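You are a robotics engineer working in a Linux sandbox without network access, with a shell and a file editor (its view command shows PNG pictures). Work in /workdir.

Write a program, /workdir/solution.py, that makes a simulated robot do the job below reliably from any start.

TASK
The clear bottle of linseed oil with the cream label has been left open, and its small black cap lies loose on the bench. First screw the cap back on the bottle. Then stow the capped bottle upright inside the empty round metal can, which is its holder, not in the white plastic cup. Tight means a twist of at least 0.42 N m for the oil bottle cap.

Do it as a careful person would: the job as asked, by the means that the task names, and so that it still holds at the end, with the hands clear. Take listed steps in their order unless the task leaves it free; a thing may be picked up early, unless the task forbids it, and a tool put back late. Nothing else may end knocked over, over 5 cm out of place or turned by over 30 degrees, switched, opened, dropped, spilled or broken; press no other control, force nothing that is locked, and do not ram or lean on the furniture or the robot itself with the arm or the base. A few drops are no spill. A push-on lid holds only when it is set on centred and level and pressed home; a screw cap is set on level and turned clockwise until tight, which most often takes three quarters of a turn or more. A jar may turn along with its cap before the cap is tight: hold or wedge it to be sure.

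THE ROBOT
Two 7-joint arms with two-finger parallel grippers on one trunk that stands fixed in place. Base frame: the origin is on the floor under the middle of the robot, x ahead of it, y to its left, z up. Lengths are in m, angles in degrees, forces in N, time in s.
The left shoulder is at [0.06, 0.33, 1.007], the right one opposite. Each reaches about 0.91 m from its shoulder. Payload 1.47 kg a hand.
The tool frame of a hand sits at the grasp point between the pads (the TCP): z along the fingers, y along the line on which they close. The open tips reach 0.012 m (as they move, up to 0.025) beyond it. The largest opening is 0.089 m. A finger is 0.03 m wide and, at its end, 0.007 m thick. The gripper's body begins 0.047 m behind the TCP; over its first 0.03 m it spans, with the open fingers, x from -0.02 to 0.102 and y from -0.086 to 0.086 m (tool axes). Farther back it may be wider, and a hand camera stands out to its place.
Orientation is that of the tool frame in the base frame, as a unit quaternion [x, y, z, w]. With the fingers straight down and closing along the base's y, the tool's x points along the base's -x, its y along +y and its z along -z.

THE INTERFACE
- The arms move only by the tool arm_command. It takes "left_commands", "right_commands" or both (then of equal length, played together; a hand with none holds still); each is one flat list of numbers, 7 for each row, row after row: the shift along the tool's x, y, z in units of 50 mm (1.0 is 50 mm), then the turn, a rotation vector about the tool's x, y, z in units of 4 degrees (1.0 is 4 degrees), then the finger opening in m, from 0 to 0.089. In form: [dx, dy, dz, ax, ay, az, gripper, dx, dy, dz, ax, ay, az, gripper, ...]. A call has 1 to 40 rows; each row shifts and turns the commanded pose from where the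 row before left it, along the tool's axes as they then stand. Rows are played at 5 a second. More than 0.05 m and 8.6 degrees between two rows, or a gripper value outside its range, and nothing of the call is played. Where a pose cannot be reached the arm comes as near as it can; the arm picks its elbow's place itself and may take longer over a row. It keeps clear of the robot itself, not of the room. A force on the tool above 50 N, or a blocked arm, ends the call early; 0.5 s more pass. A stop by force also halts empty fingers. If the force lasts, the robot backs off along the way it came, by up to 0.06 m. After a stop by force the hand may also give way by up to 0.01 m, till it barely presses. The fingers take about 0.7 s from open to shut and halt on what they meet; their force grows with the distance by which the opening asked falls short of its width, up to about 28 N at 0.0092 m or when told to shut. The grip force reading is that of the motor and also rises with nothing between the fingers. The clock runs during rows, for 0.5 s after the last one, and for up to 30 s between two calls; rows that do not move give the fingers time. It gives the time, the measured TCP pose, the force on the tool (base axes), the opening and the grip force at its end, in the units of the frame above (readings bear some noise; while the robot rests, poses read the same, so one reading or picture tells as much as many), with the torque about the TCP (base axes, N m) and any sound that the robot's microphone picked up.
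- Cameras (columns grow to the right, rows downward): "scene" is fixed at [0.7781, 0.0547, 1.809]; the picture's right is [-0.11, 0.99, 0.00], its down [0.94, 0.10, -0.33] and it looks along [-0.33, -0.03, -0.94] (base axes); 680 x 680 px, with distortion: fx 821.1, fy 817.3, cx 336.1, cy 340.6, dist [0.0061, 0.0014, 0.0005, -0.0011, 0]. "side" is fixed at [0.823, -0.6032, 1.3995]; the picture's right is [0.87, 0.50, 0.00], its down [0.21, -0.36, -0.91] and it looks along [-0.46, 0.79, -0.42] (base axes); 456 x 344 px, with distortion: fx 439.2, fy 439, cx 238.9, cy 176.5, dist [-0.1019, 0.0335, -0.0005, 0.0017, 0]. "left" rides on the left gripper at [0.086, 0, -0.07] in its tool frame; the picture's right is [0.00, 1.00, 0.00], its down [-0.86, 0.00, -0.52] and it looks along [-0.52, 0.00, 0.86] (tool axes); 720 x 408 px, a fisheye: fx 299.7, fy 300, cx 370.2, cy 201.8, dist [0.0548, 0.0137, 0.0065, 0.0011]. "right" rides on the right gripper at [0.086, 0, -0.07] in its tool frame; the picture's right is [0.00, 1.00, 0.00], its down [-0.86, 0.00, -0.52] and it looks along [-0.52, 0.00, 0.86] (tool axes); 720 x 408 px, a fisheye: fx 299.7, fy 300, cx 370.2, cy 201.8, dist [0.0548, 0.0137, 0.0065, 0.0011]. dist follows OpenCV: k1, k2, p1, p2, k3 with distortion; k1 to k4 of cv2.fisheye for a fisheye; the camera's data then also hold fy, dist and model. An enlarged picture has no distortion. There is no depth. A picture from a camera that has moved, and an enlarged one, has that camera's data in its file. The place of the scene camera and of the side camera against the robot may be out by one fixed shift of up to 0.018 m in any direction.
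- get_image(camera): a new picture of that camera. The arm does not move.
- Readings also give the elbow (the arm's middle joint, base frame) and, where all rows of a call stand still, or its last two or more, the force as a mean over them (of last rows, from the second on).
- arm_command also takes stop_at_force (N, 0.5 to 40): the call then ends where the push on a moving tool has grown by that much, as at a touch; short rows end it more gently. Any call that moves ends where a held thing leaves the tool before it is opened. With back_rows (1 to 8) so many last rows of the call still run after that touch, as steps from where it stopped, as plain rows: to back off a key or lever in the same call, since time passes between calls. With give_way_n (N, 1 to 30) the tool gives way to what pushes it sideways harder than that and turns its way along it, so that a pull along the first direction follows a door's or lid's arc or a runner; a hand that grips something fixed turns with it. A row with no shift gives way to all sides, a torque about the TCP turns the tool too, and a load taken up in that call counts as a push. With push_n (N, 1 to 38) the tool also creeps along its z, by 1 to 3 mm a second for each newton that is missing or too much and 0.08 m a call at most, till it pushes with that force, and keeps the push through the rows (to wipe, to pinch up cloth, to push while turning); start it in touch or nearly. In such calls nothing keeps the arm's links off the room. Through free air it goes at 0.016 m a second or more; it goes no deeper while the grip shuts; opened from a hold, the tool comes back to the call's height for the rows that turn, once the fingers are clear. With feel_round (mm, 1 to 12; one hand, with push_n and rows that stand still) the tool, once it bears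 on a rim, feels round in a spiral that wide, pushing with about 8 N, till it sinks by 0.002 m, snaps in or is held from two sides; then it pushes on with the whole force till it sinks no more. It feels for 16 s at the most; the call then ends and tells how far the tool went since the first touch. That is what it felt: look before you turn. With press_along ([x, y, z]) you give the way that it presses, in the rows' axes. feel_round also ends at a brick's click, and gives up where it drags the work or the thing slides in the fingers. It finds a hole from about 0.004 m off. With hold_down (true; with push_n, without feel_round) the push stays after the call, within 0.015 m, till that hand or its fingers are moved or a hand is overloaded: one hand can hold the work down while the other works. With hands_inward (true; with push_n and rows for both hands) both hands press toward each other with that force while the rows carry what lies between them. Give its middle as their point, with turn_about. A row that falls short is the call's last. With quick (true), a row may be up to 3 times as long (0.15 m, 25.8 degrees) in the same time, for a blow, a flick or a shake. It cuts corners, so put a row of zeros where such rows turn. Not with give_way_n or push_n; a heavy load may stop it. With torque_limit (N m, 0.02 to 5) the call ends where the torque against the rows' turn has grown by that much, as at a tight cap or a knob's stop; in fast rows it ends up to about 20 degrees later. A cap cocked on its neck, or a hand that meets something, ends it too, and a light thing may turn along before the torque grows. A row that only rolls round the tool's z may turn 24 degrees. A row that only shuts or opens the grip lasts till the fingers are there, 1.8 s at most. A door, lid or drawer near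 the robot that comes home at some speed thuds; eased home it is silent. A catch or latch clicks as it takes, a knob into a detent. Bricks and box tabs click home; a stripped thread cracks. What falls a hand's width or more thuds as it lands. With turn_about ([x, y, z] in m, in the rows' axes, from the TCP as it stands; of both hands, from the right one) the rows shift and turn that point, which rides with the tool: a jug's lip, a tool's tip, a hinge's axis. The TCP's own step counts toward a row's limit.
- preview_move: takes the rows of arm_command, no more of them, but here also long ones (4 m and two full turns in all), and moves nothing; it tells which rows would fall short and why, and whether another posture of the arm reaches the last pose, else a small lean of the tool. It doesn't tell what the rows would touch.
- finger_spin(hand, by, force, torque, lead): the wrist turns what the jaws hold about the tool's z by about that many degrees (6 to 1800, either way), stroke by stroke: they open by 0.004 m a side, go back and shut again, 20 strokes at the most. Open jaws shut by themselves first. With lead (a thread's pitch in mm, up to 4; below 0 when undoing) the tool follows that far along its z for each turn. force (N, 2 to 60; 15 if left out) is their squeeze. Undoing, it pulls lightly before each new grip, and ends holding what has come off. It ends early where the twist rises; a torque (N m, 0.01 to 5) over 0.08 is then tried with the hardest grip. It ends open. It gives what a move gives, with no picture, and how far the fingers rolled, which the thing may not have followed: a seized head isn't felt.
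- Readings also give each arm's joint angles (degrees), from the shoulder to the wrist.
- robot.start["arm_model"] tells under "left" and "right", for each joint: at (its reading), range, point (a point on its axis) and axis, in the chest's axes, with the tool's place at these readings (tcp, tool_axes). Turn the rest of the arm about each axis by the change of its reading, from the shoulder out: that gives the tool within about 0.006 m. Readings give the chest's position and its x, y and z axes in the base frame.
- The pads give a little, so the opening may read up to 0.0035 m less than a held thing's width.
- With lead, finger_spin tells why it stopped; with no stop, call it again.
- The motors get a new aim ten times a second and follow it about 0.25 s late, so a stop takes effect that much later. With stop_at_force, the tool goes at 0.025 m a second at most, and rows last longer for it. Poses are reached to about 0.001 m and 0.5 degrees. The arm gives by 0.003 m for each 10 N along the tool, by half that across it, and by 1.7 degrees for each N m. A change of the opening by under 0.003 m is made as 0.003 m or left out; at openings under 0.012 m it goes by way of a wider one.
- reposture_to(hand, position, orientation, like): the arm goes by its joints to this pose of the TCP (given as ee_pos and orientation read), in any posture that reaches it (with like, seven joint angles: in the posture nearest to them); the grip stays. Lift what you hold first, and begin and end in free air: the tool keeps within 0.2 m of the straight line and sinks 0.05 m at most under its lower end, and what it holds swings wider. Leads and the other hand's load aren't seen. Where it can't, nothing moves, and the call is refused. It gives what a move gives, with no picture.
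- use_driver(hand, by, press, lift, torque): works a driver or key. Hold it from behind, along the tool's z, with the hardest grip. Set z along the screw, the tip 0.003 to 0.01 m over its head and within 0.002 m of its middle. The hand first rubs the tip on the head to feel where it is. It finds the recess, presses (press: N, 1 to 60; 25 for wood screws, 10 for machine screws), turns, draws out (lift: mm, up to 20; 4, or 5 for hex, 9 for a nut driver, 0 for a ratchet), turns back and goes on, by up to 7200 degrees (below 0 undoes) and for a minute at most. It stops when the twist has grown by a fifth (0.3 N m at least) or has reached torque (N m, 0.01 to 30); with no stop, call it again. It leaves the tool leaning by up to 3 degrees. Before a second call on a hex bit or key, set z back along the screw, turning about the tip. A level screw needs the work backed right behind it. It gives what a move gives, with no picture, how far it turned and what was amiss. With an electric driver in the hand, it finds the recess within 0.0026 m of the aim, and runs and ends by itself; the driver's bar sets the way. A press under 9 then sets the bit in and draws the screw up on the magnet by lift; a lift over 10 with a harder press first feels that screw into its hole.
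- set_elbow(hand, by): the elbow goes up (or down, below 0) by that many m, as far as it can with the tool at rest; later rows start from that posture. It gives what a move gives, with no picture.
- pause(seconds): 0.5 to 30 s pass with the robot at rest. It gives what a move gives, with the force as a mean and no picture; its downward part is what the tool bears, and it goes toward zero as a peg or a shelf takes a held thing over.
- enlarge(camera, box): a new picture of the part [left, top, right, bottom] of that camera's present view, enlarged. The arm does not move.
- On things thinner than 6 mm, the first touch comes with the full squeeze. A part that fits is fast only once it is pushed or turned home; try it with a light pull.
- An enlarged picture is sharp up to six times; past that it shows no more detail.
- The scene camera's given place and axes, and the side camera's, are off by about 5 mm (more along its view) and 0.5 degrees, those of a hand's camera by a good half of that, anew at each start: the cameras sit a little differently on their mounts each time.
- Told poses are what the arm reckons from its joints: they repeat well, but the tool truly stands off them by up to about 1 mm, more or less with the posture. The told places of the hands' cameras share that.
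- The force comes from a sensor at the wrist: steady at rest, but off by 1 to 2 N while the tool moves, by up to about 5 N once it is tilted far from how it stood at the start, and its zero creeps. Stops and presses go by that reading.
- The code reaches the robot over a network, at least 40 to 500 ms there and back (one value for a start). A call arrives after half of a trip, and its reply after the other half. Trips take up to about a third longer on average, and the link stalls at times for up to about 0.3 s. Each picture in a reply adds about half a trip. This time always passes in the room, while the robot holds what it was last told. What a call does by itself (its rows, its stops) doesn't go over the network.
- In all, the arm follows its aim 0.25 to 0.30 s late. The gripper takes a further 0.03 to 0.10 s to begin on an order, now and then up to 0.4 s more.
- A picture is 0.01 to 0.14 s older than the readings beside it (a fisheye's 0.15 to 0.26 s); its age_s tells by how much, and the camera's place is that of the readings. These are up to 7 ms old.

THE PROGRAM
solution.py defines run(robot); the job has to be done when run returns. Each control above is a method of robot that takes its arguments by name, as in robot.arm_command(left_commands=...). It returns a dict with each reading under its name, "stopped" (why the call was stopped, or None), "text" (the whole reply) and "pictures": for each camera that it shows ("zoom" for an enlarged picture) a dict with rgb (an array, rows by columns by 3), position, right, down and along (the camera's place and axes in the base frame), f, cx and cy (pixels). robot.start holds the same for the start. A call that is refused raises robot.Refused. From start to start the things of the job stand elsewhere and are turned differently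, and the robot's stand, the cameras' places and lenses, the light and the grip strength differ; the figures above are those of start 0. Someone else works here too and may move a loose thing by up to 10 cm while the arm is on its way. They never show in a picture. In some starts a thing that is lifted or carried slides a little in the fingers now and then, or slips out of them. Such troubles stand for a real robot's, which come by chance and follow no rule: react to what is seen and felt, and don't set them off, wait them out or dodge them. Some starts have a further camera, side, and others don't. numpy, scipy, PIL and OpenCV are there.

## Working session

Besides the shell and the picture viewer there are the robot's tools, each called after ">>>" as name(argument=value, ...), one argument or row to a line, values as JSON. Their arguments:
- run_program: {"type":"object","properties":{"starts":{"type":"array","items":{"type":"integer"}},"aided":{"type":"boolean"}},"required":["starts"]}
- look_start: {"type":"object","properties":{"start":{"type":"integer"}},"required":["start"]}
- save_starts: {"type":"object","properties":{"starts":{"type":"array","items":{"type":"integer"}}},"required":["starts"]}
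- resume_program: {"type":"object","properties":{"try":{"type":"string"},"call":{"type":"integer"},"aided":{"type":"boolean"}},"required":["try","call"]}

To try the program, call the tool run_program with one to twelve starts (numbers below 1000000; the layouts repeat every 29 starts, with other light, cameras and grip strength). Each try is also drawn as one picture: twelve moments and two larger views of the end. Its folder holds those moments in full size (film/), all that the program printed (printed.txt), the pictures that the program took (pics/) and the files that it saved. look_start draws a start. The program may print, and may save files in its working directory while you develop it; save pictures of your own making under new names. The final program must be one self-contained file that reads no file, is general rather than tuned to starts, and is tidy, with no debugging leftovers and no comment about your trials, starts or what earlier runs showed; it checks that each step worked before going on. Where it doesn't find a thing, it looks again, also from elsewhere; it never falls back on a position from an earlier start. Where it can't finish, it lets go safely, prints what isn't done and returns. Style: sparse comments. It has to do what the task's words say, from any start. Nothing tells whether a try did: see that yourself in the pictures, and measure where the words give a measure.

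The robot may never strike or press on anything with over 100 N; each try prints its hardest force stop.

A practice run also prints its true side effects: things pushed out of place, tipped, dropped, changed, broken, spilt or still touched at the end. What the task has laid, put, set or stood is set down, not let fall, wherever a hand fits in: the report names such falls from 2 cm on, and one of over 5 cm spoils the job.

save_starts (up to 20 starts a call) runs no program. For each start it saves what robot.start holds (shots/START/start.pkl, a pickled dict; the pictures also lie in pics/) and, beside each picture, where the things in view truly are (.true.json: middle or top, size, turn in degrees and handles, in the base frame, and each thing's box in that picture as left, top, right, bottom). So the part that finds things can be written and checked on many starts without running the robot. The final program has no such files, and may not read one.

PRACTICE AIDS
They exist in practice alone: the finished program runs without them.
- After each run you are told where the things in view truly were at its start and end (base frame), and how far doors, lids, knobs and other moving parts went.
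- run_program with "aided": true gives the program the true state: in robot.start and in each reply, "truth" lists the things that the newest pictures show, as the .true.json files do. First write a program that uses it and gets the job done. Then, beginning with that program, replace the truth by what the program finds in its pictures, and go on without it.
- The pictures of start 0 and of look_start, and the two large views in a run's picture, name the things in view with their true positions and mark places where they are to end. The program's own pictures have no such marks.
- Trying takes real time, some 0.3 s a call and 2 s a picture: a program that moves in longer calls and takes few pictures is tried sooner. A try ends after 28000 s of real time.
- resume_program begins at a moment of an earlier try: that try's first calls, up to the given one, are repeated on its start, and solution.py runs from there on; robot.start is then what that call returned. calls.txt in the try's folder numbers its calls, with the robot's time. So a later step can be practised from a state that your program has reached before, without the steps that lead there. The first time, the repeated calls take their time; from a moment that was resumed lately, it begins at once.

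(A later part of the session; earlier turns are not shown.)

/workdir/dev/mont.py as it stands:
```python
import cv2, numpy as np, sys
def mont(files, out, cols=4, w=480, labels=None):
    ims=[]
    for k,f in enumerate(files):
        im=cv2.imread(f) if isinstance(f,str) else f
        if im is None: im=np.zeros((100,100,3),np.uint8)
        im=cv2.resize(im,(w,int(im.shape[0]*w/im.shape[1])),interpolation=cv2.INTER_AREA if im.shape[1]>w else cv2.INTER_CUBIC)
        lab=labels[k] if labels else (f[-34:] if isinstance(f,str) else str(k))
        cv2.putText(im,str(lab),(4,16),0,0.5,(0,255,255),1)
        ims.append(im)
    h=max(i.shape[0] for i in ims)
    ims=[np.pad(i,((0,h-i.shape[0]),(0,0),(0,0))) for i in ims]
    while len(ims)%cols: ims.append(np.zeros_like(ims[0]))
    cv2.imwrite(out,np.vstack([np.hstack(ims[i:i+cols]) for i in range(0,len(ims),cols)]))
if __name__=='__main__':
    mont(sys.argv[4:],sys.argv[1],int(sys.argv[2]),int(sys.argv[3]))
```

```bash
cd /workdir && cat dev/p3_job.py dev/debug.py dev/build.sh
```

```text
BOTTLE_WIDTH, CAP_WIDTH = 0.059, 0.0335
FETCH_HEIGHT, HOLD_HEIGHT, STOW_HEIGHT = 0.098, 0.078, 0.111
HOLD_PITCH = 9.0
CAP_GRIP = 0.027            # TCP over the cap's lower edge; the fingertips end 3 mm above it
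NECK_TOP, THREAD_TOP = 0.168, 0.159
NECK_VIEW = 0.235
TIGHT, TWIST_AIM = 0.42, 0.6


def side_grip(xy, height, yaw, pitch):
    """Where the TCP is when the fingers hold the standing bottle at that height."""
    return at(xy, height) - 0.005 * pointing(yaw, pitch)


class Job:
    def __init__(self, robot):
        self.robot = robot
        self.left, self.right = Arm(robot, "left"), Arm(robot, "right")
        self.bench = Bench(robot)
        self.place = self.bench.place
        self.cap_on = self.tight = self.stowed = False

    def run(self):
        self.bench.align_scene_camera(self.robot.start["pictures"])
        for _ in range(6):
            try:
                self.survey()
                if not self.tight:
                    hold_yaw = self.bring_bottle()
                    self.hold_bottle(hold_yaw)
                    if not self.cap_on:
                        self.pick_cap()
                        self.seat_cap()
                    self.tighten()
                self.stow()
                print("Done: the cap is tight and the bottle stands in the can.")
                return
            except (Setback, self.robot.Refused) as why:
                print(f"Setback: {why}")
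                self.let_go()
        print("Not done:", "the bottle is not in the can." if self.tight
              else "the cap is not tight and the bottle is not in the can.")

    def let_go(self):
        for arm in (self.left, self.right):
            try:
                arm.rest()
                arm.aim_as_measured()
                if arm.holds(BOTTLE_WIDTH) or arm.holds(CAP_WIDTH):
                    arm.lower(0.02, 0.004, 3)
                self.withdraw(arm)
            except (Setback, self.robot.Refused) as why:
                print(f"The {arm.name} hand did not get clear: {why}")

    def withdraw(self, arm):
        arm.set_grip(0.05 if arm.pitch > 70 and arm.width < 0.045 else max(arm.grip, OPEN * (arm.width > arm.grip + 0.003)) or OPEN)
        if arm.height < HIGH - 0.025:
            if arm.pitch < 70:
                arm.move(arm.aim - 0.05 * pointing(arm.yaw, arm.pitch), step=0.015)
            arm.move(at(arm.aim, NECK_VIEW), pitch=max(arm.pitch, SLANT), step=0.025)

    def survey(self):
        self.left.park()
        self.right.park()
        self.place.clear()
        scene = self.bench.look("scene")
        wanted = ["bottle", "can", "cup"] + ["cap"] * (not self.cap_on)
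        for name in wanted:
            self.bench.update(name, scene)
        self.bench.map_surface(scene)
        for name in wanted:
            if name not in self.place and not self.search(name) and name != "cup":
                raise Setback(f"the {name} is not to be seen")
        print("Found", {name: xy.round(3).tolist() for name, xy in self.place.items()}, self.bench.edge)

    def search(self, name):
        """Look for a thing with the hands' cameras, from one place after another."""
        arms = (self.right, self.left) if name in ("can", "cup") else (self.left, self.right)
        if any(self.bench.update(name, self.bench.look(arm.name)) is not None for arm in arms):
            return True
        for arm in arms:
            for x, y in ((0.48, 0.35), (0.48, 0.1), (0.65, 0.05), (0.65, 0.3)):
                arm.travel(at((x, arm.side * y), 0.3), arm.bearing((x, arm.side * y)), 40)
                if self.bench.update(name, self.bench.look(arm.name)) is not None:
                    break
            arm.park()
            if name in self.place:
                return True
        return False

    def check(self, name, arm, limit):
        moved = self.bench.update(name, self.bench.look(arm.name), limit + 0.01)
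        if moved is None or moved > limit:
            raise Setback(f"the {name} is not where it was")

    def side_yaw(self, arm, xy, height, things):
        """The best direction for a slanted grip round the bottle at a place, and its cost."""
        offsets = np.arange(-50, 51, 5.0)
        yaws = arm.bearing(xy) + offsets
        grips = side_grip(xy, height, yaws, SLANT)
        cost = np.maximum(self.bench.pose_cost(arm, grips, yaws, SLANT, things),
                          self.bench.pose_cost(arm, grips - 0.05 * pointing(yaws, SLANT), yaws, SLANT, things))
        cost += 100 * arm.stretch(grips + 0.11 * UP, yaws, SLANT)[0]
        best = np.argmin(cost + 0.002 * np.abs(offsets))
        return yaws[best], cost[best]

    def top_yaw(self, xy, things):
        """The best turn of the left hand for a grip on the cap at a place, and its cost."""
        yaws = self.left.bearing(xy) + np.arange(-140, 141, 10.0)
        cost = self.bench.pose_cost(self.left, at(xy, CAP_GRIP), yaws, DOWN, things)
        best = np.argmin(cost + 0.0005 * np.abs(yaws - 90))
        return yaws[best], cost[best]

    def work_place(self, things):
        """Where the right wrist hangs off the bench and the left hand can come from above: cost, place, yaw."""
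        spots = [np.array([self.bench.edge + x, y]) for x in (0.075, 0.1) for y in np.arange(-0.15, 0.3, 0.015)]
        yaws = np.arange(-10, 31, 5.0)
        options = []
        for xy in [self.place["bottle"]] + spots:
            cost = self.bench.pose_cost(self.right, side_grip(xy, HOLD_HEIGHT, yaws, HOLD_PITCH), yaws, HOLD_PITCH, things)
            cost += 0.003 * np.abs(yaws - 15) + 100 * self.left.stretch(at(xy, NECK_VIEW + 0.015), 0, DOWN)[0]
            cost += max(0, xy[1] - 0.1) * 6 + max(0, self.bench.edge + 0.1 - xy[0])
            cost += 100 * max(0, self.bench.edge + 0.05 - xy[0])
            if xy is not self.place["bottle"]:
                cost += 0.2 + 0.5 * abs(xy[1] - 0.07) + self.bench.footing_cost(at(xy, 0), 0.03, things)
            if "cap" in things:
                cost += (max(0, 0.16 - apart(xy, self.place["cap"])) / 0.05) ** 2
            options.append((cost.min(), xy, yaws[cost.argmin()]))
        return min(options, key=lambda option: option[0])

    def carry_low(self, arm, name, goal, yaw):
        """Take a held thing to a goal just over the bench, round whatever is in the way."""
        start, things = arm.aim, self.bench.others(name)
        middle = (start + goal) / 2
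        vias = grid(middle - 0.2, middle + 0.201, 0.025, middle[2] - BENCH).reshape(-1, 3)
        ways = np.concatenate([np.linspace(start, vias, 12, axis=1), np.linspace(vias, goal, 12, axis=1)], 1)
        cost = np.maximum(self.bench.footing_cost(ways, BULK[name][0] + 0.005, things),
                          self.bench.pose_cost(arm, ways, np.linspace(arm.yaw, yaw, 24), arm.pitch, things))
        length = np.linalg.norm(vias - start, axis=1) + np.linalg.norm(vias - goal, axis=1)
        best = np.argmin(cost.max(1) + 2 * cost.mean(1) + 2 * length + 0.1 * np.linalg.norm(vias - middle, axis=1))
        blocked = cost[best].max() > max(1, cost[best, 0], cost[best, -1])
        via, lift = (middle, 0.11 * UP) if blocked else (vias[best], 0.008 * UP)
        arm.move(start + lift, step=0.01)
        arm.move(via + lift, (arm.yaw + yaw) / 2, step=0.015)
        arm.move(goal + lift, yaw, step=0.015)
        touched = arm.lower(goal[2] - BENCH - 0.005, 0.004 if blocked else 0.001, 3)
        if not touched or arm.position[2] > goal[2] + 0.012:
            raise Setback(f"the {name} did not come to stand on the bench")

    def reach_bottle(self, arm, yaw, height):
        """Bring the open fingers round the standing bottle, with a look at every stage."""
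        arm.grip = OPEN
        back = pointing(yaw, SLANT)
        arm.travel(at(at(self.place["bottle"], 0) - 0.06 * back, HIGH), yaw, SLANT + 8)
        self.check("bottle", arm, 0.03)
        arm.move(side_grip(self.place["bottle"], height, yaw, SLANT) - 0.05 * back, pitch=SLANT, step=0.025)
        self.check("bottle", arm, 0.012)
        arm.move(side_grip(self.place["bottle"], height, yaw, SLANT), step=0.012)
        self.check("bottle", arm, 0.007)

    def clasp_bottle(self, arm):
        arm.set_grip(BOTTLE_WIDTH + 0.007)
        arm.set_grip(0.0)
        if not arm.holds(BOTTLE_WIDTH):
            raise Setback("the bottle is not between the fingers")

    def bring_bottle(self):
        """Stand the open bottle where both hands can work on it; tells the direction to hold it from."""
        cost, spot, hold_yaw = self.work_place(self.bench.others("bottle"))
        if cost > 0.9 and not self.cap_on:
            cost, spot, hold_yaw = self.work_place(self.bench.others("bottle", "cap"))
            if apart(spot, self.place["cap"]) < 0.14:
                self.move_cap_away(spot)
        print("work", round(cost, 2), spot, hold_yaw)
        if cost > 1.4:
            raise Setback("there is no room to work on the bottle")
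        if spot is self.place["bottle"]:
            return hold_yaw
        things = self.bench.others("bottle")
        plans = [(arm, *self.side_yaw(arm, self.place["bottle"], FETCH_HEIGHT, things)) for arm in (self.left, self.right)]
        arm, yaw, cost = min(plans, key=lambda plan: plan[2] - 0.2 * plan[0].side)
        print("fetch", arm.name, yaw, cost)
        self.reach_bottle(arm, yaw, FETCH_HEIGHT)
        scene = self.bench.look("scene")
        for name in things:
            if (self.bench.update(name, scene) or 0) > 0.02:
                raise Setback(f"the {name} has been moved")
        self.clasp_bottle(arm)
        yaw = self.side_yaw(arm, spot, FETCH_HEIGHT, things)[0]
        self.carry_low(arm, "bottle", side_grip(spot, FETCH_HEIGHT, yaw, SLANT), yaw)
        self.place["bottle"] = spot
        self.withdraw(arm)
        if arm is self.right:
            arm.park()
        return hold_yaw

    def move_cap_away(self, spot):
        things = self.bench.others("cap")
        options = [xy for xy in grid((self.bench.edge + 0.1, 0.0), (self.bench.edge + 0.25, 0.45), 0.025, 0).reshape(-1, 3)
                   if apart(xy, spot) > 0.17 and xy[1] > spot[1]]
        goal = min(options, key=lambda xy: apart(xy, self.place["cap"]) + self.top_yaw(xy, things)[1]
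                   + self.bench.footing_cost(xy, 0.05, things) + 100 * self.left.stretch(xy + HIGH * UP, 0, DOWN)[0])
        self.pick_cap()
        self.carry_low(self.left, "cap", at(goal, CAP_GRIP), self.top_yaw(goal, things)[0])
        self.place["cap"] = goal[:2]
        self.withdraw(self.left)

    def calibrate_left_camera(self):
        """Two looks at the neck from opposite sides tell how the camera sits on its mount."""
        shape, rows, sights = self.bench.shape["bottle"], [], []
        for turn in (0, 150):
            xy = self.place["bottle"]
            self.left.travel(at(xy, NECK_VIEW), self.left.bearing(xy) + turn, DOWN)
            self.left.rest()
            pic = self.bench.look("left")
            fit = self.bench.find(pic, shape, xy, 0.03)
            if fit is None:
                raise Setback("the bottle is not where it was")
            sights.append(pic["position"] + (at(fit.xy, shape.top) - pic["position"]) / fit.scale - (BENCH + shape.top) * UP)
            rows.append(np.c_[np.eye(3)[:, :2], -self.bench.camera_axes(pic)])
        answer = np.linalg.lstsq(np.vstack(rows), np.concatenate(sights), rcond=None)[0]
        mount = self.bench.mount["left"] + answer[2:]
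        print("mount", (mount * 1000).round(1), answer[:2])
        if np.linalg.norm(mount[:2]) > 0.01:
            raise Setback("the bottle has been moved")
        self.bench.mount["left"], self.place["bottle"] = mount, answer[:2]

    def hold_bottle(self, yaw):
        self.calibrate_left_camera()
        xy = self.place["bottle"]
        self.left.travel(at((xy[0] - 0.05, xy[1] + 0.25), HIGH), 100, DOWN)
        self.reach_bottle(self.right, yaw, STOW_HEIGHT)
        if apart(xy, self.place["bottle"]) > 0.01:
            raise Setback("the bottle has been moved")
        self.place["bottle"] = xy
        self.right.move(side_grip(xy, HOLD_HEIGHT, yaw, HOLD_PITCH), pitch=HOLD_PITCH, step=0.004, stop_at_force=8)
        self.clasp_bottle(self.right)

    def pick_cap(self):
        arm = self.left
        yaw, cost = self.top_yaw(self.place["cap"], self.bench.others("cap"))
        print("cap yaw", yaw, cost)
        arm.grip = 0.056
        arm.travel(at(self.place["cap"], 0.21), yaw, DOWN)
        self.check("cap", arm, 0.025)
        arm.move(at(self.place["cap"], 0.07), step=0.025)
        arm.rest()
        self.check("cap", arm, 0.012)
        arm.move(at(self.place["cap"], CAP_GRIP), step=0.005, stop_at_force=5)
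        arm.set_grip(CAP_WIDTH + 0.005)
        arm.set_grip(0.0)
        if not arm.holds(CAP_WIDTH):
            raise Setback("the cap is not between the fingers")

    def seat_cap(self):
        arm = self.left
        arm.move(at(arm.aim, NECK_VIEW))
        arm.move(at(self.place["bottle"], NECK_VIEW), arm.bearing(self.place["bottle"]) + 150)
        arm.rest()
        self.check("bottle", arm, 0.01)
        arm.move(at(self.place["bottle"], NECK_TOP + CAP_GRIP + 0.008), step=0.01)
        if not arm.lower(THREAD_TOP + CAP_GRIP - 0.005, 0.0012, 4) or not arm.holds(CAP_WIDTH):
            raise Setback("the cap did not meet the neck")
        on_rim = THREAD_TOP + CAP_GRIP + 0.004
        print("touch", arm.height - CAP_GRIP)
        if arm.height > on_rim:
            arm.play([[0] * 6] * 10, push_n=8, feel_round=5)
            print("felt", arm.height - CAP_GRIP)
        if arm.height > on_rim or not arm.holds(CAP_WIDTH):
            raise Setback("the cap does not go over the neck")
        self.cap_on = True
        self.bench.shape["bottle"] = CAPPED
        del self.place["cap"]

    def twist(self):
        """Both wrists feel the twist between the cap and the bottle."""
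        return (self.left.reply["left_moment"][2] - self.left.reply["right_moment"][2]) / 2

    def tighten(self):
        arm = self.left
        arm.rest()
        zero = self.twist()
        turned = 0
        while turned < 1000:
            room = arm.read("joint angles")[6] + 165
            before = arm.yaw
            stopped = arm.play([[0, 0, 0, 0, 0, 1.5]] * int(min(room, 120) / 6), push_n=5, torque_limit=0.25)
            turned += before - arm.yaw
            print("turned", turned, arm.height - CAP_GRIP, stopped, self.twist() - zero)
            if stopped or room < 20:
                break
        twist = 0
        for _ in range(14):
            arm.play([[0, 0, 0, 0, 0, 0.75], [0] * 6])
            twist = self.twist() - zero
            print("twist", round(twist, 2), end=" ")
            if twist > TWIST_AIM:
                break
        print(arm.height - CAP_GRIP)
        if twist < TIGHT + 0.05:
            raise Setback("the cap did not come tight")
        self.tight = True
        self.withdraw(arm)
        arm.park()
        self.withdraw(self.right)

    def stow(self):
        arm, bench = self.right, self.bench
        bench.update("can", bench.look("scene"))
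        can_yaw = self.side_yaw(arm, self.place["can"], STOW_HEIGHT, bench.others("can", "bottle"))[0]
        arm.grip = OPEN
        arm.travel(at(self.place["can"], HIGH) - 0.05 * pointing(can_yaw, 0), can_yaw, SLANT + 8)
        can_view = bench.look("right")
        if bench.update("can", can_view) is None:
            raise Setback("the can is not where it was")
        yaw = self.side_yaw(arm, self.place["bottle"], STOW_HEIGHT, bench.others("bottle"))[0]
        self.reach_bottle(arm, yaw, STOW_HEIGHT)
        self.clasp_bottle(arm)
        pic = bench.look("right")
        held = arm.position + 0.005 * pointing(yaw, SLANT)
        fit = bench.find(pic, CAPPED, held, 0.012)
        if fit:
            sight = pic["position"] + (at(fit.xy, CAPPED.top) - pic["position"]) / fit.scale
            bench.mount["right"] += bench.camera_axes(pic).T @ (at(held, CAPPED.top) - sight)
            bench.update("can", bench.corrected(can_view), 0.02)
        print("right mount", (bench.mount["right"] * 1000).round(1), self.place["can"])
        can_yaw = self.side_yaw(arm, self.place["can"], STOW_HEIGHT, bench.others("can", "bottle"))[0]
        goal = side_grip(self.place["can"], STOW_HEIGHT, can_yaw, SLANT)
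        arm.move(arm.aim + 0.108 * UP, step=0.02)
        arm.move(goal + 0.108 * UP, can_yaw, step=0.03)
        bench.look("right")
        touched = arm.lower(goal[2] - BENCH - 0.004, 0.004, 3)
        print("lowered", arm.position[2] - goal[2])
        if not touched or arm.position[2] > goal[2] + 0.03:
            raise Setback("the bottle did not reach the can's floor")
        self.place["bottle"] = self.place["can"]
        self.withdraw(arm)
        self.check("bottle", arm, 0.02)
        self.check("can", arm, 0.02)


def run(robot):
    Job(robot).run()


class _Spy:
    def __init__(s, robot):
        s._r = robot; s.start = robot.start; s.Refused = robot.Refused; s.n = 0; s.log = open('log.txt', 'w'); s.seen = {}
    def __getattr__(s, name):
        f = getattr(s._r, name)
        def g(**kw):
            import sys
            fr = sys._getframe(1); who = []
            while fr and fr.f_code.co_name != 'run': who.append(fr.f_code.co_name); fr = fr.f_back
            s.n += 1
            o = f(**kw)
            h = kw.get('hand') or ('left' if 'left_commands' in kw else 'right' if 'right_commands' in kw else None)
            line = f"{s.n} {'<'.join(w for w in who if w not in ('play', 'head_for'))} {kw.get('camera', '')}"
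            if h and 't' in o:
                line += f" t{o['t']} {h[0]} {o[h + '_ee_pos']} F{o[h + '_ft_force']} w{o[h + '_gripper_width']} g{o[h + '_grasp_force']} q{[round(a) for a in o[h + '_joint angles']]}"
            if 't' in o:
                line += ' ' + ' | '.join(l for l in o['text'].split('\n') if not l.startswith(('left_', 'right_', 'chest', 't:', 'left joints', 'right joints')))
            for t in o.get('truth', []):
                k = t['name'].split()[-1]
                v = (t['centre'], t.get('tilt'))
                if k in ('bottle', 'cap', 'can', 'cup') and s.seen.get(k) != v:
                    s.seen[k] = v; line += f' #{k}{v[0]}^{v[1]}'
            s.log.write(line.replace(', ', ',') + '\n'); s.log.flush()
            return o
        return g


_run = run
def run(robot):
    global print
    import builtins
    spy = _Spy(robot)
    def print(*a, **k):
        builtins.print('>>', *a, file=spy.log)
        if str(a[0])[:1].isupper() and a[0] != 'Found': builtins.print(*a, **k)
    find = Bench.find
    def logged(self, pic, shape, near=None, radius=0.13):
        r = find(self, pic, shape, near, radius)
        spy.log.write(f"   find {pic['camera']} r{shape.radius} h{shape.top:.3f} -> {r and (r.xy.round(4).tolist(), np.round(r[1:], 3).tolist())}\n")
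        return r
    Bench.find = logged
    _run(spy)
#!/bin/bash
cd /workdir; cat dev/p1_vision.py dev/p2_arm.py dev/p3_job.py > dev/main.py
if [ "$1" = clean ]; then cp dev/main.py solution.py; else cat dev/main.py $2 dev/debug.py > solution.py; fi
python3 -m py_compile solution.py
```

```bash
cd /workdir && tail -n +200 runs/012_start1/log.txt; ls runs/012_start1 runs/012_start1/pics runs/012_start1/film; cat runs/012_start1/printed.txt; sed -n 108,120p runs/012_start1/calls.txt | cut -c1-300
```

```text
144 move<reach_bottle<stow  t211.6 r [0.5549,-0.0145,0.9937] F[0.7,-0.4,-1.2] w0.0888 g0.0 q[61,8,-31,141,-9,-32,10] 
145 look<check<reach_bottle<stow right
   find right r0.017 h0.172 -> ([0.5571, -0.0128], [1.096, 1.0, 0.0])
146 set_grip<clasp_bottle<stow  t213.0 r [0.5547,-0.0146,0.9938] F[0.6,-0.5,-1.3] w0.066 g0.0 q[61,8,-31,141,-9,-32,10] 
147 set_grip<clasp_bottle<stow  t214.8 r [0.5547,-0.0146,0.994] F[0.4,-0.5,1.2] w0.0584 g27.9 q[61,8,-31,141,-9,-32,10]  #bottle[0.558,-0.012,0.968]^0 #cap[0.558,-0.012,1.048]^0
148 look<stow right
   find right r0.017 h0.172 -> ([0.5583, -0.0143], [1.087, 0.944, 0.0])
   find right r0.045 h0.090 -> ([0.5582, -0.0209], [0.977, 0.778, 0.014])
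>> right mount [ 3.   0.3 -1.5] [ 0.55818076 -0.02088875]
149 move<stow  t217.0 r [0.5545,-0.0151,1.1015] F[0.3,-0.2,-3.6] w0.0576 g26.5 q[50,-7,-12,135,24,-13,-23]  #bottle[0.557,-0.013,1.075]^1 #cap[0.556,-0.013,1.155]^1
150 move<stow  t217.9 r [0.554,-0.024,1.1003] F[0.4,-0.5,-3.3] w0.0576 g26.4 q[46,-7,-8,136,26,-13,-24]  #bottle[0.556,-0.022,1.074]^1 #cap[0.556,-0.023,1.154]^1
151 look<stow right #cap[0.556,-0.022,1.154]^1
152 lower<stow  t224.5 r [0.5535,-0.0238,0.9942] F[0.1,0.0,-1.5] w0.0576 g26.3 q[63,7,-34,143,-8,-32,9] stopped in row 28 (right hand): the force on the tool changed by as much as was asked; the commanded pose now lies on the row's line,as far along as the tool got #bottle[0.556,-0.022,0.968]^1 #cap[0.555,-0.022,1.048]^1
>> lowered 0.0009300475013022114
153 set_grip<withdraw<stow  t225.7 r [0.5535,-0.0238,0.9942] F[0.3,-0.2,-1.6] w0.0888 g0.0 q[63,7,-34,143,-8,-32,9]  #bottle[0.557,-0.021,0.968]^0 #cap[0.557,-0.021,1.048]^0
154 move<withdraw<stow  t227.2 r [0.5153,-0.0481,1.0167] F[0.5,-0.4,-1.6] w0.0888 g0.1 q[66,-6,-31,151,8,-30,-8] 
155 move<withdraw<stow  t228.7 r [0.5152,-0.0469,1.1152] F[0.5,-0.3,-1.6] w0.0888 g0.0 q[33,-17,7,142,40,-10,-34] 
156 look<check<stow right
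157 enlarge<find<logged<update<check<stow right
   find right r0.017 h0.172 -> ([0.5572, -0.0212], [0.974, 0.944, 0.0])
158 look<check<stow right
   find right r0.045 h0.090 -> ([0.5586, -0.0214], [0.984, 0.792, 0.014])
>> Done: the cap is tight and the bottle stands in the can.
runs/012_start1:
calls.txt
film
film.png
log.txt
pics
printed.txt
solution.py

runs/012_start1/film:
00_0s.png
01_19s.png
02_37s.png
03_50s.png
04_69s.png
05_93s.png
06_106s.png
07_130s.png
08_157s.png
09_184s.png
10_202s.png
11_229s.png

runs/012_start1/pics:
000_left.json
000_left.png
000_right.json
000_right.png
000_scene.json
000_scene.png
000_side.json
000_side.png
005_scene.json
005_scene.png
006_zoom.json
006_zoom.png
007_zoom.json
007_zoom.png
008_zoom.json
008_zoom.png
012_left.json
012_left.png
013_zoom.json
013_zoom.png
016_left.json
016_left.png
031_left.json
031_left.png
032_zoom.json
032_zoom.png
034_left.json
034_left.png
035_zoom.json
035_zoom.png
038_left.json
038_left.png
039_scene.json
039_scene.png
040_zoom.json
040_zoom.png
058_left.json
058_left.png
059_zoom.json
059_zoom.png
063_left.json
063_left.png
064_zoom.json
064_zoom.png
068_right.json
068_right.png
069_zoom.json
069_zoom.png
071_right.json
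071_right.png
072_zoom.json
072_zoom.png
074_right.json
074_right.png
082_left.json
082_left.png
083_zoom.json
083_zoom.png
086_left.json
086_left.png
095_left.json
095_left.png
096_zoom.json
096_zoom.png
120_scene.json
120_scene.png
122_right.json
122_right.png
124_right.json
124_right.png
125_zoom.json
125_zoom.png
127_right.json
127_right.png
129_right.json
129_right.png
133_right.json
133_right.png
136_right.json
136_right.png
149_scene.json
149_scene.png
150_zoom.json
150_zoom.png
151_zoom.json
151_zoom.png
152_zoom.json
152_zoom.png
153_zoom.json
153_zoom.png
154_left.json
154_left.png
155_zoom.json
155_zoom.png
156_zoom.json
156_zoom.png
157_zoom.json
157_zoom.png
158_right.json
158_right.png
159_zoom.json
159_zoom.png
160_scene.json
160_scene.png
162_right.json
162_right.png
164_right.json
164_right.png
165_zoom.json
165_zoom.png
167_right.json
167_right.png
169_right.json
169_right.png
173_right.json
173_right.png
176_right.json
176_right.png
182_right.json
182_right.png
183_zoom.json
183_zoom.png
184_right.json
184_right.png
Setback: the bottle did not reach the can's floor
Done: the cap is tight and the bottle stands in the can.
108 171.5 s get_image
109 172.8 s arm_command
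110 174.7 s arm_command
111 174.8 s get_image
112 176.9 s arm_command
113 179.3 s arm_command
114 179.4 s get_image
115 184.3 s arm_command
116 185.4 s pause
117 186.5 s arm_command
118 187.6 s pause
119 188.7 s arm_command
120 190.2 s arm_command
```

```bash
cd /workdir && cat runs/012_start0/log.txt | cut -c1-260 | tail -n 70
```

```text
58 move<seat_cap  t78.0 l [0.599,0.2512,1.1156] F[0.0,0.3,0.2] w0.0336 g27.8 q[60,38,-85,71,39,102,77]  #cap[0.599,0.25,1.097]^0
59 move<seat_cap  t79.8 l [0.5748,0.0762,1.115] F[0.0,0.0,-0.3] w0.0336 g28.6 q[67,46,-86,59,49,108,127]  #cap[0.575,0.075,1.096]^0
60 rest<seat_cap  
61 look<check<seat_cap left
62 enlarge<find<logged<update<check<seat_cap left
   find left r0.0168 h0.151 -> ([0.5758, 0.0755], [1.0, 0.924, 0.007])
63 move<seat_cap  t82.4 l [0.5752,0.0756,1.0828] F[0.0,0.1,0.1] w0.0336 g28.1 q[72,47,-86,67,49,103,125]  #cap[0.576,0.075,1.064]^0
64 lower<seat_cap  t85.1 l [0.5752,0.0756,1.0752] F[0.0,0.2,0.9] w0.0336 g27.6 q[73,48,-87,69,48,102,124] stopped in row 11 (left hand): the force on the tool changed by as much as was asked; the commanded pose now lies on the row's line,as far along as the to
>> touch 0.16819999999999993
65 seat_cap  t89.0 l [0.5749,0.0764,1.0655] F[0.4,0.4,0.8] w0.0336 g27.6 q[74,48,-87,72,48,100,124] the left tool went since the first touch: [-0.0004,0.0008,-0.0094] | stopped in row 10 (left hand): it sank and bears again,or is held from two sides; the comma
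>> felt 0.1584999999999999
66 rest<tighten  
67 tighten  t94.7 l [0.5757,0.076,1.0642] F[0.3,-0.4,4.6] w0.0336 g27.5 q[69,32,-63,74,28,90,14]  #cap[0.575,0.076,1.045]^0
>> turned 119.90942084705699 0.15720000000000003 None 0.0049999999999999975
68 tighten  t99.3 l [0.5749,0.0756,1.063] F[-0.4,-1.8,4.6] w0.0336 g28.0 q[54,24,-37,75,14,86,-98]  #cap[0.575,0.076,1.044]^0
>> turned 240.09551678992216 0.15599999999999994 None -0.015000000000000003
69 tighten  t100.5 l [0.5748,0.0755,1.0629] F[0.3,1.0,0.4] w0.0336 g27.5 q[52,23,-34,75,13,86,-110] stopped in row 4 (left hand): the torque grew by the amount asked; the commanded pose is now the measured one
>> turned 252.51048747770477 0.15589999999999996 stopped in row 4 (left hand): the torque grew by the amount asked; the commanded pose is now the measured one -0.41000000000000003
70 tighten  t101.5 l [0.5749,0.0755,1.0629] F[-0.4,-0.2,0.4] w0.0336 g27.2 q[51,23,-34,75,12,86,-112] 
>> twist 0.33
71 tighten  t102.5 l [0.5749,0.0755,1.0629] F[0.1,-0.5,0.2] w0.0336 g28.3 q[51,23,-33,75,12,86,-115] 
>> twist 0.48
72 tighten  t103.5 l [0.5747,0.0754,1.0628] F[0.0,-0.6,0.6] w0.0336 g27.6 q[51,22,-32,76,12,85,-118] 
>> twist 0.57
73 tighten  t104.5 l [0.5749,0.0756,1.0628] F[0.4,-0.9,0.2] w0.0336 g28.6 q[50,22,-32,75,12,85,-121]  #bottle[0.576,0.076,0.964]^0
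>> twist 0.66
>> 0.15579999999999997
74 set_grip<withdraw<tighten  t105.7 l [0.5749,0.0756,1.0628] F[-0.1,0.1,0.0] w0.0496 g0.0 q[50,22,-32,75,12,85,-121]  #bottle[0.575,0.076,0.964]^0
75 move<withdraw<tighten  t107.0 l [0.5741,0.075,1.1141] F[-0.2,0.0,0.3] w0.0496 g0.0 q[47,25,-31,63,12,95,-120] 
76 travel<park<tighten  t115.2 l [0.393,0.3707,1.2099] F[0.2,0.0,0.2] w0.0496 g0.1 q[33,-24,-27,96,-11,105,129] 
77 travel<park<tighten  t116.7 l [0.3401,0.3298,1.2099] F[0.0,-0.3,0.0] w0.0496 g0.0 q[-2,-30,1,104,1,106,134]  #bottle[0.576,0.076,0.964]^0
78 rest<travel<park<tighten  
79 set_grip<withdraw<tighten  t118.9 r [0.5701,0.0745,0.9581] F[0.6,0.5,0.2] w0.0887 g0.0 q[-70,-80,98,128,-1,-30,81]  #cap[0.576,0.076,1.044]^0
80 move<withdraw<tighten  t120.3 r [0.5219,0.0615,0.9657] F[0.7,0.2,0.2] w0.0887 g0.1 q[-60,-78,96,137,0,-30,80] 
81 move<withdraw<tighten  t122.1 r [0.5223,0.062,1.1143] F[0.4,0.9,0.7] w0.0887 g0.1 q[-42,-29,76,125,-24,4,56] 
82 look<stow scene
   find scene r0.045 h0.090 -> ([0.5342, -0.1707], [1.011, 0.694, 0.0])
83 travel<stow  t124.0 r [0.482,-0.1648,1.1295] F[0.8,-0.3,0.0] w0.0887 g0.1 q[-8,-41,32,145,-16,23,44] 
84 look<stow right
   find right r0.045 h0.090 -> ([0.5314, -0.1652], [1.006, 0.861, 0.069])
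85 travel<reach_bottle<stow  t126.4 r [0.5322,0.043,1.1295] F[0.1,0.4,-0.1] w0.0887 g0.0 q[26,-7,12,125,3,6,-2] 
86 look<check<reach_bottle<stow right
87 enlarge<find<logged<update<check<reach_bottle<stow right
   find right r0.017 h0.172 -> ([0.5756, 0.0748], [0.989, 0.972, 0.028])
88 move<reach_bottle<stow  t128.3 r [0.5358,0.0445,1.0161] F[0.3,0.3,0.0] w0.0887 g0.1 q[12,8,29,137,11,-27,-12] 
89 look<check<reach_bottle<stow right
   find right r0.017 h0.172 -> ([0.5749, 0.0758], [0.963, 0.944, 0.056])
90 move<reach_bottle<stow  t129.9 r [0.571,0.0726,0.992] F[0.2,0.1,0.2] w0.0887 g0.0 q[19,18,25,127,17,-28,-20] 
91 look<check<reach_bottle<stow right
   find right r0.017 h0.172 -> ([0.5763, 0.0753], [1.029, 0.972, 0.014])
92 set_grip<clasp_bottle<stow  t131.2 r [0.5709,0.0726,0.992] F[0.1,0.2,0.0] w0.0655 g0.1 q[19,18,25,127,17,-28,-20] 
93 set_grip<clasp_bottle<stow  t132.4 r [0.571,0.0724,0.9921] F[0.1,-0.1,0.1] w0.0597 g28.3 q[19,18,25,127,17,-28,-20] 
94 look<stow right
   find right r0.017 h0.172 -> ([0.5758, 0.0754], [1.012, 0.972, 0.0])
   find right r0.045 h0.090 -> ([0.5305, -0.1646], [1.004, 0.861, 0.069])
>> right mount [-0.6  1.   0.1] [ 0.53047494 -0.16456883]
95 move<stow  t134.3 r [0.5704,0.073,1.1006] F[0.1,0.1,-2.0] w0.0597 g28.0 q[38,6,6,121,31,-11,-29]  #bottle[0.575,0.077,1.072]^0 #cap[0.575,0.077,1.152]^0
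96 move<stow  t136.9 r [0.5238,-0.1643,1.1016] F[0.2,0.4,-2.1] w0.0597 g27.5 q[135,60,-112,142,67,16,-14]  #bottle[0.53,-0.165,1.074]^0 #cap[0.53,-0.165,1.153]^0
97 look<stow right #cap[0.529,-0.165,1.153]^0
98 lower<stow  t143.3 r [0.5233,-0.1648,0.996] F[0.7,0.2,0.5] w0.0597 g27.5 q[129,26,-87,147,70,-25,-19] stopped in row 28 (right hand): the force on the tool changed by as much as was asked; the commanded pose now lies on the row's line,as far along as the to
>> lowered 0.002730047501302235
99 set_grip<withdraw<stow  t144.7 r [0.5233,-0.1649,0.996] F[0.9,0.1,0.0] w0.0887 g0.1 q[129,26,-88,147,70,-25,-19]  #bottle[0.53,-0.166,0.968]^0 #cap[0.53,-0.166,1.048]^0
100 move<withdraw<stow  t146.1 r [0.479,-0.1598,1.019] F[0.8,0.0,0.4] w0.0887 g0.0 q[147,31,-100,145,100,-22,-46] 
101 move<withdraw<stow  t147.4 r [0.4787,-0.16,1.1148] F[0.4,0.1,0.3] w0.0887 g0.1 q[166,22,-124,127,124,-35,-88] 
102 look<check<stow right
103 enlarge<find<logged<update<check<stow right
   find right r0.017 h0.172 -> ([0.5302, -0.1653], [1.008, 0.972, 0.014])
104 look<check<stow right
   find right r0.045 h0.090 -> ([0.5302, -0.1634], [1.001, 0.75, 0.0])
>> Done: the cap is tight and the bottle stands in the can.
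```

```bash
cd /workdir && rm -f /tmp/m.png; P=runs/012_start1/pics; python3 dev/mont.py /tmp/m.png 2 720 $P/127_right.png $P/129_right.png $P/133_right.png $P/136_right.png $P/173_right.png $P/176_right.png
```

```text
(no output)
```

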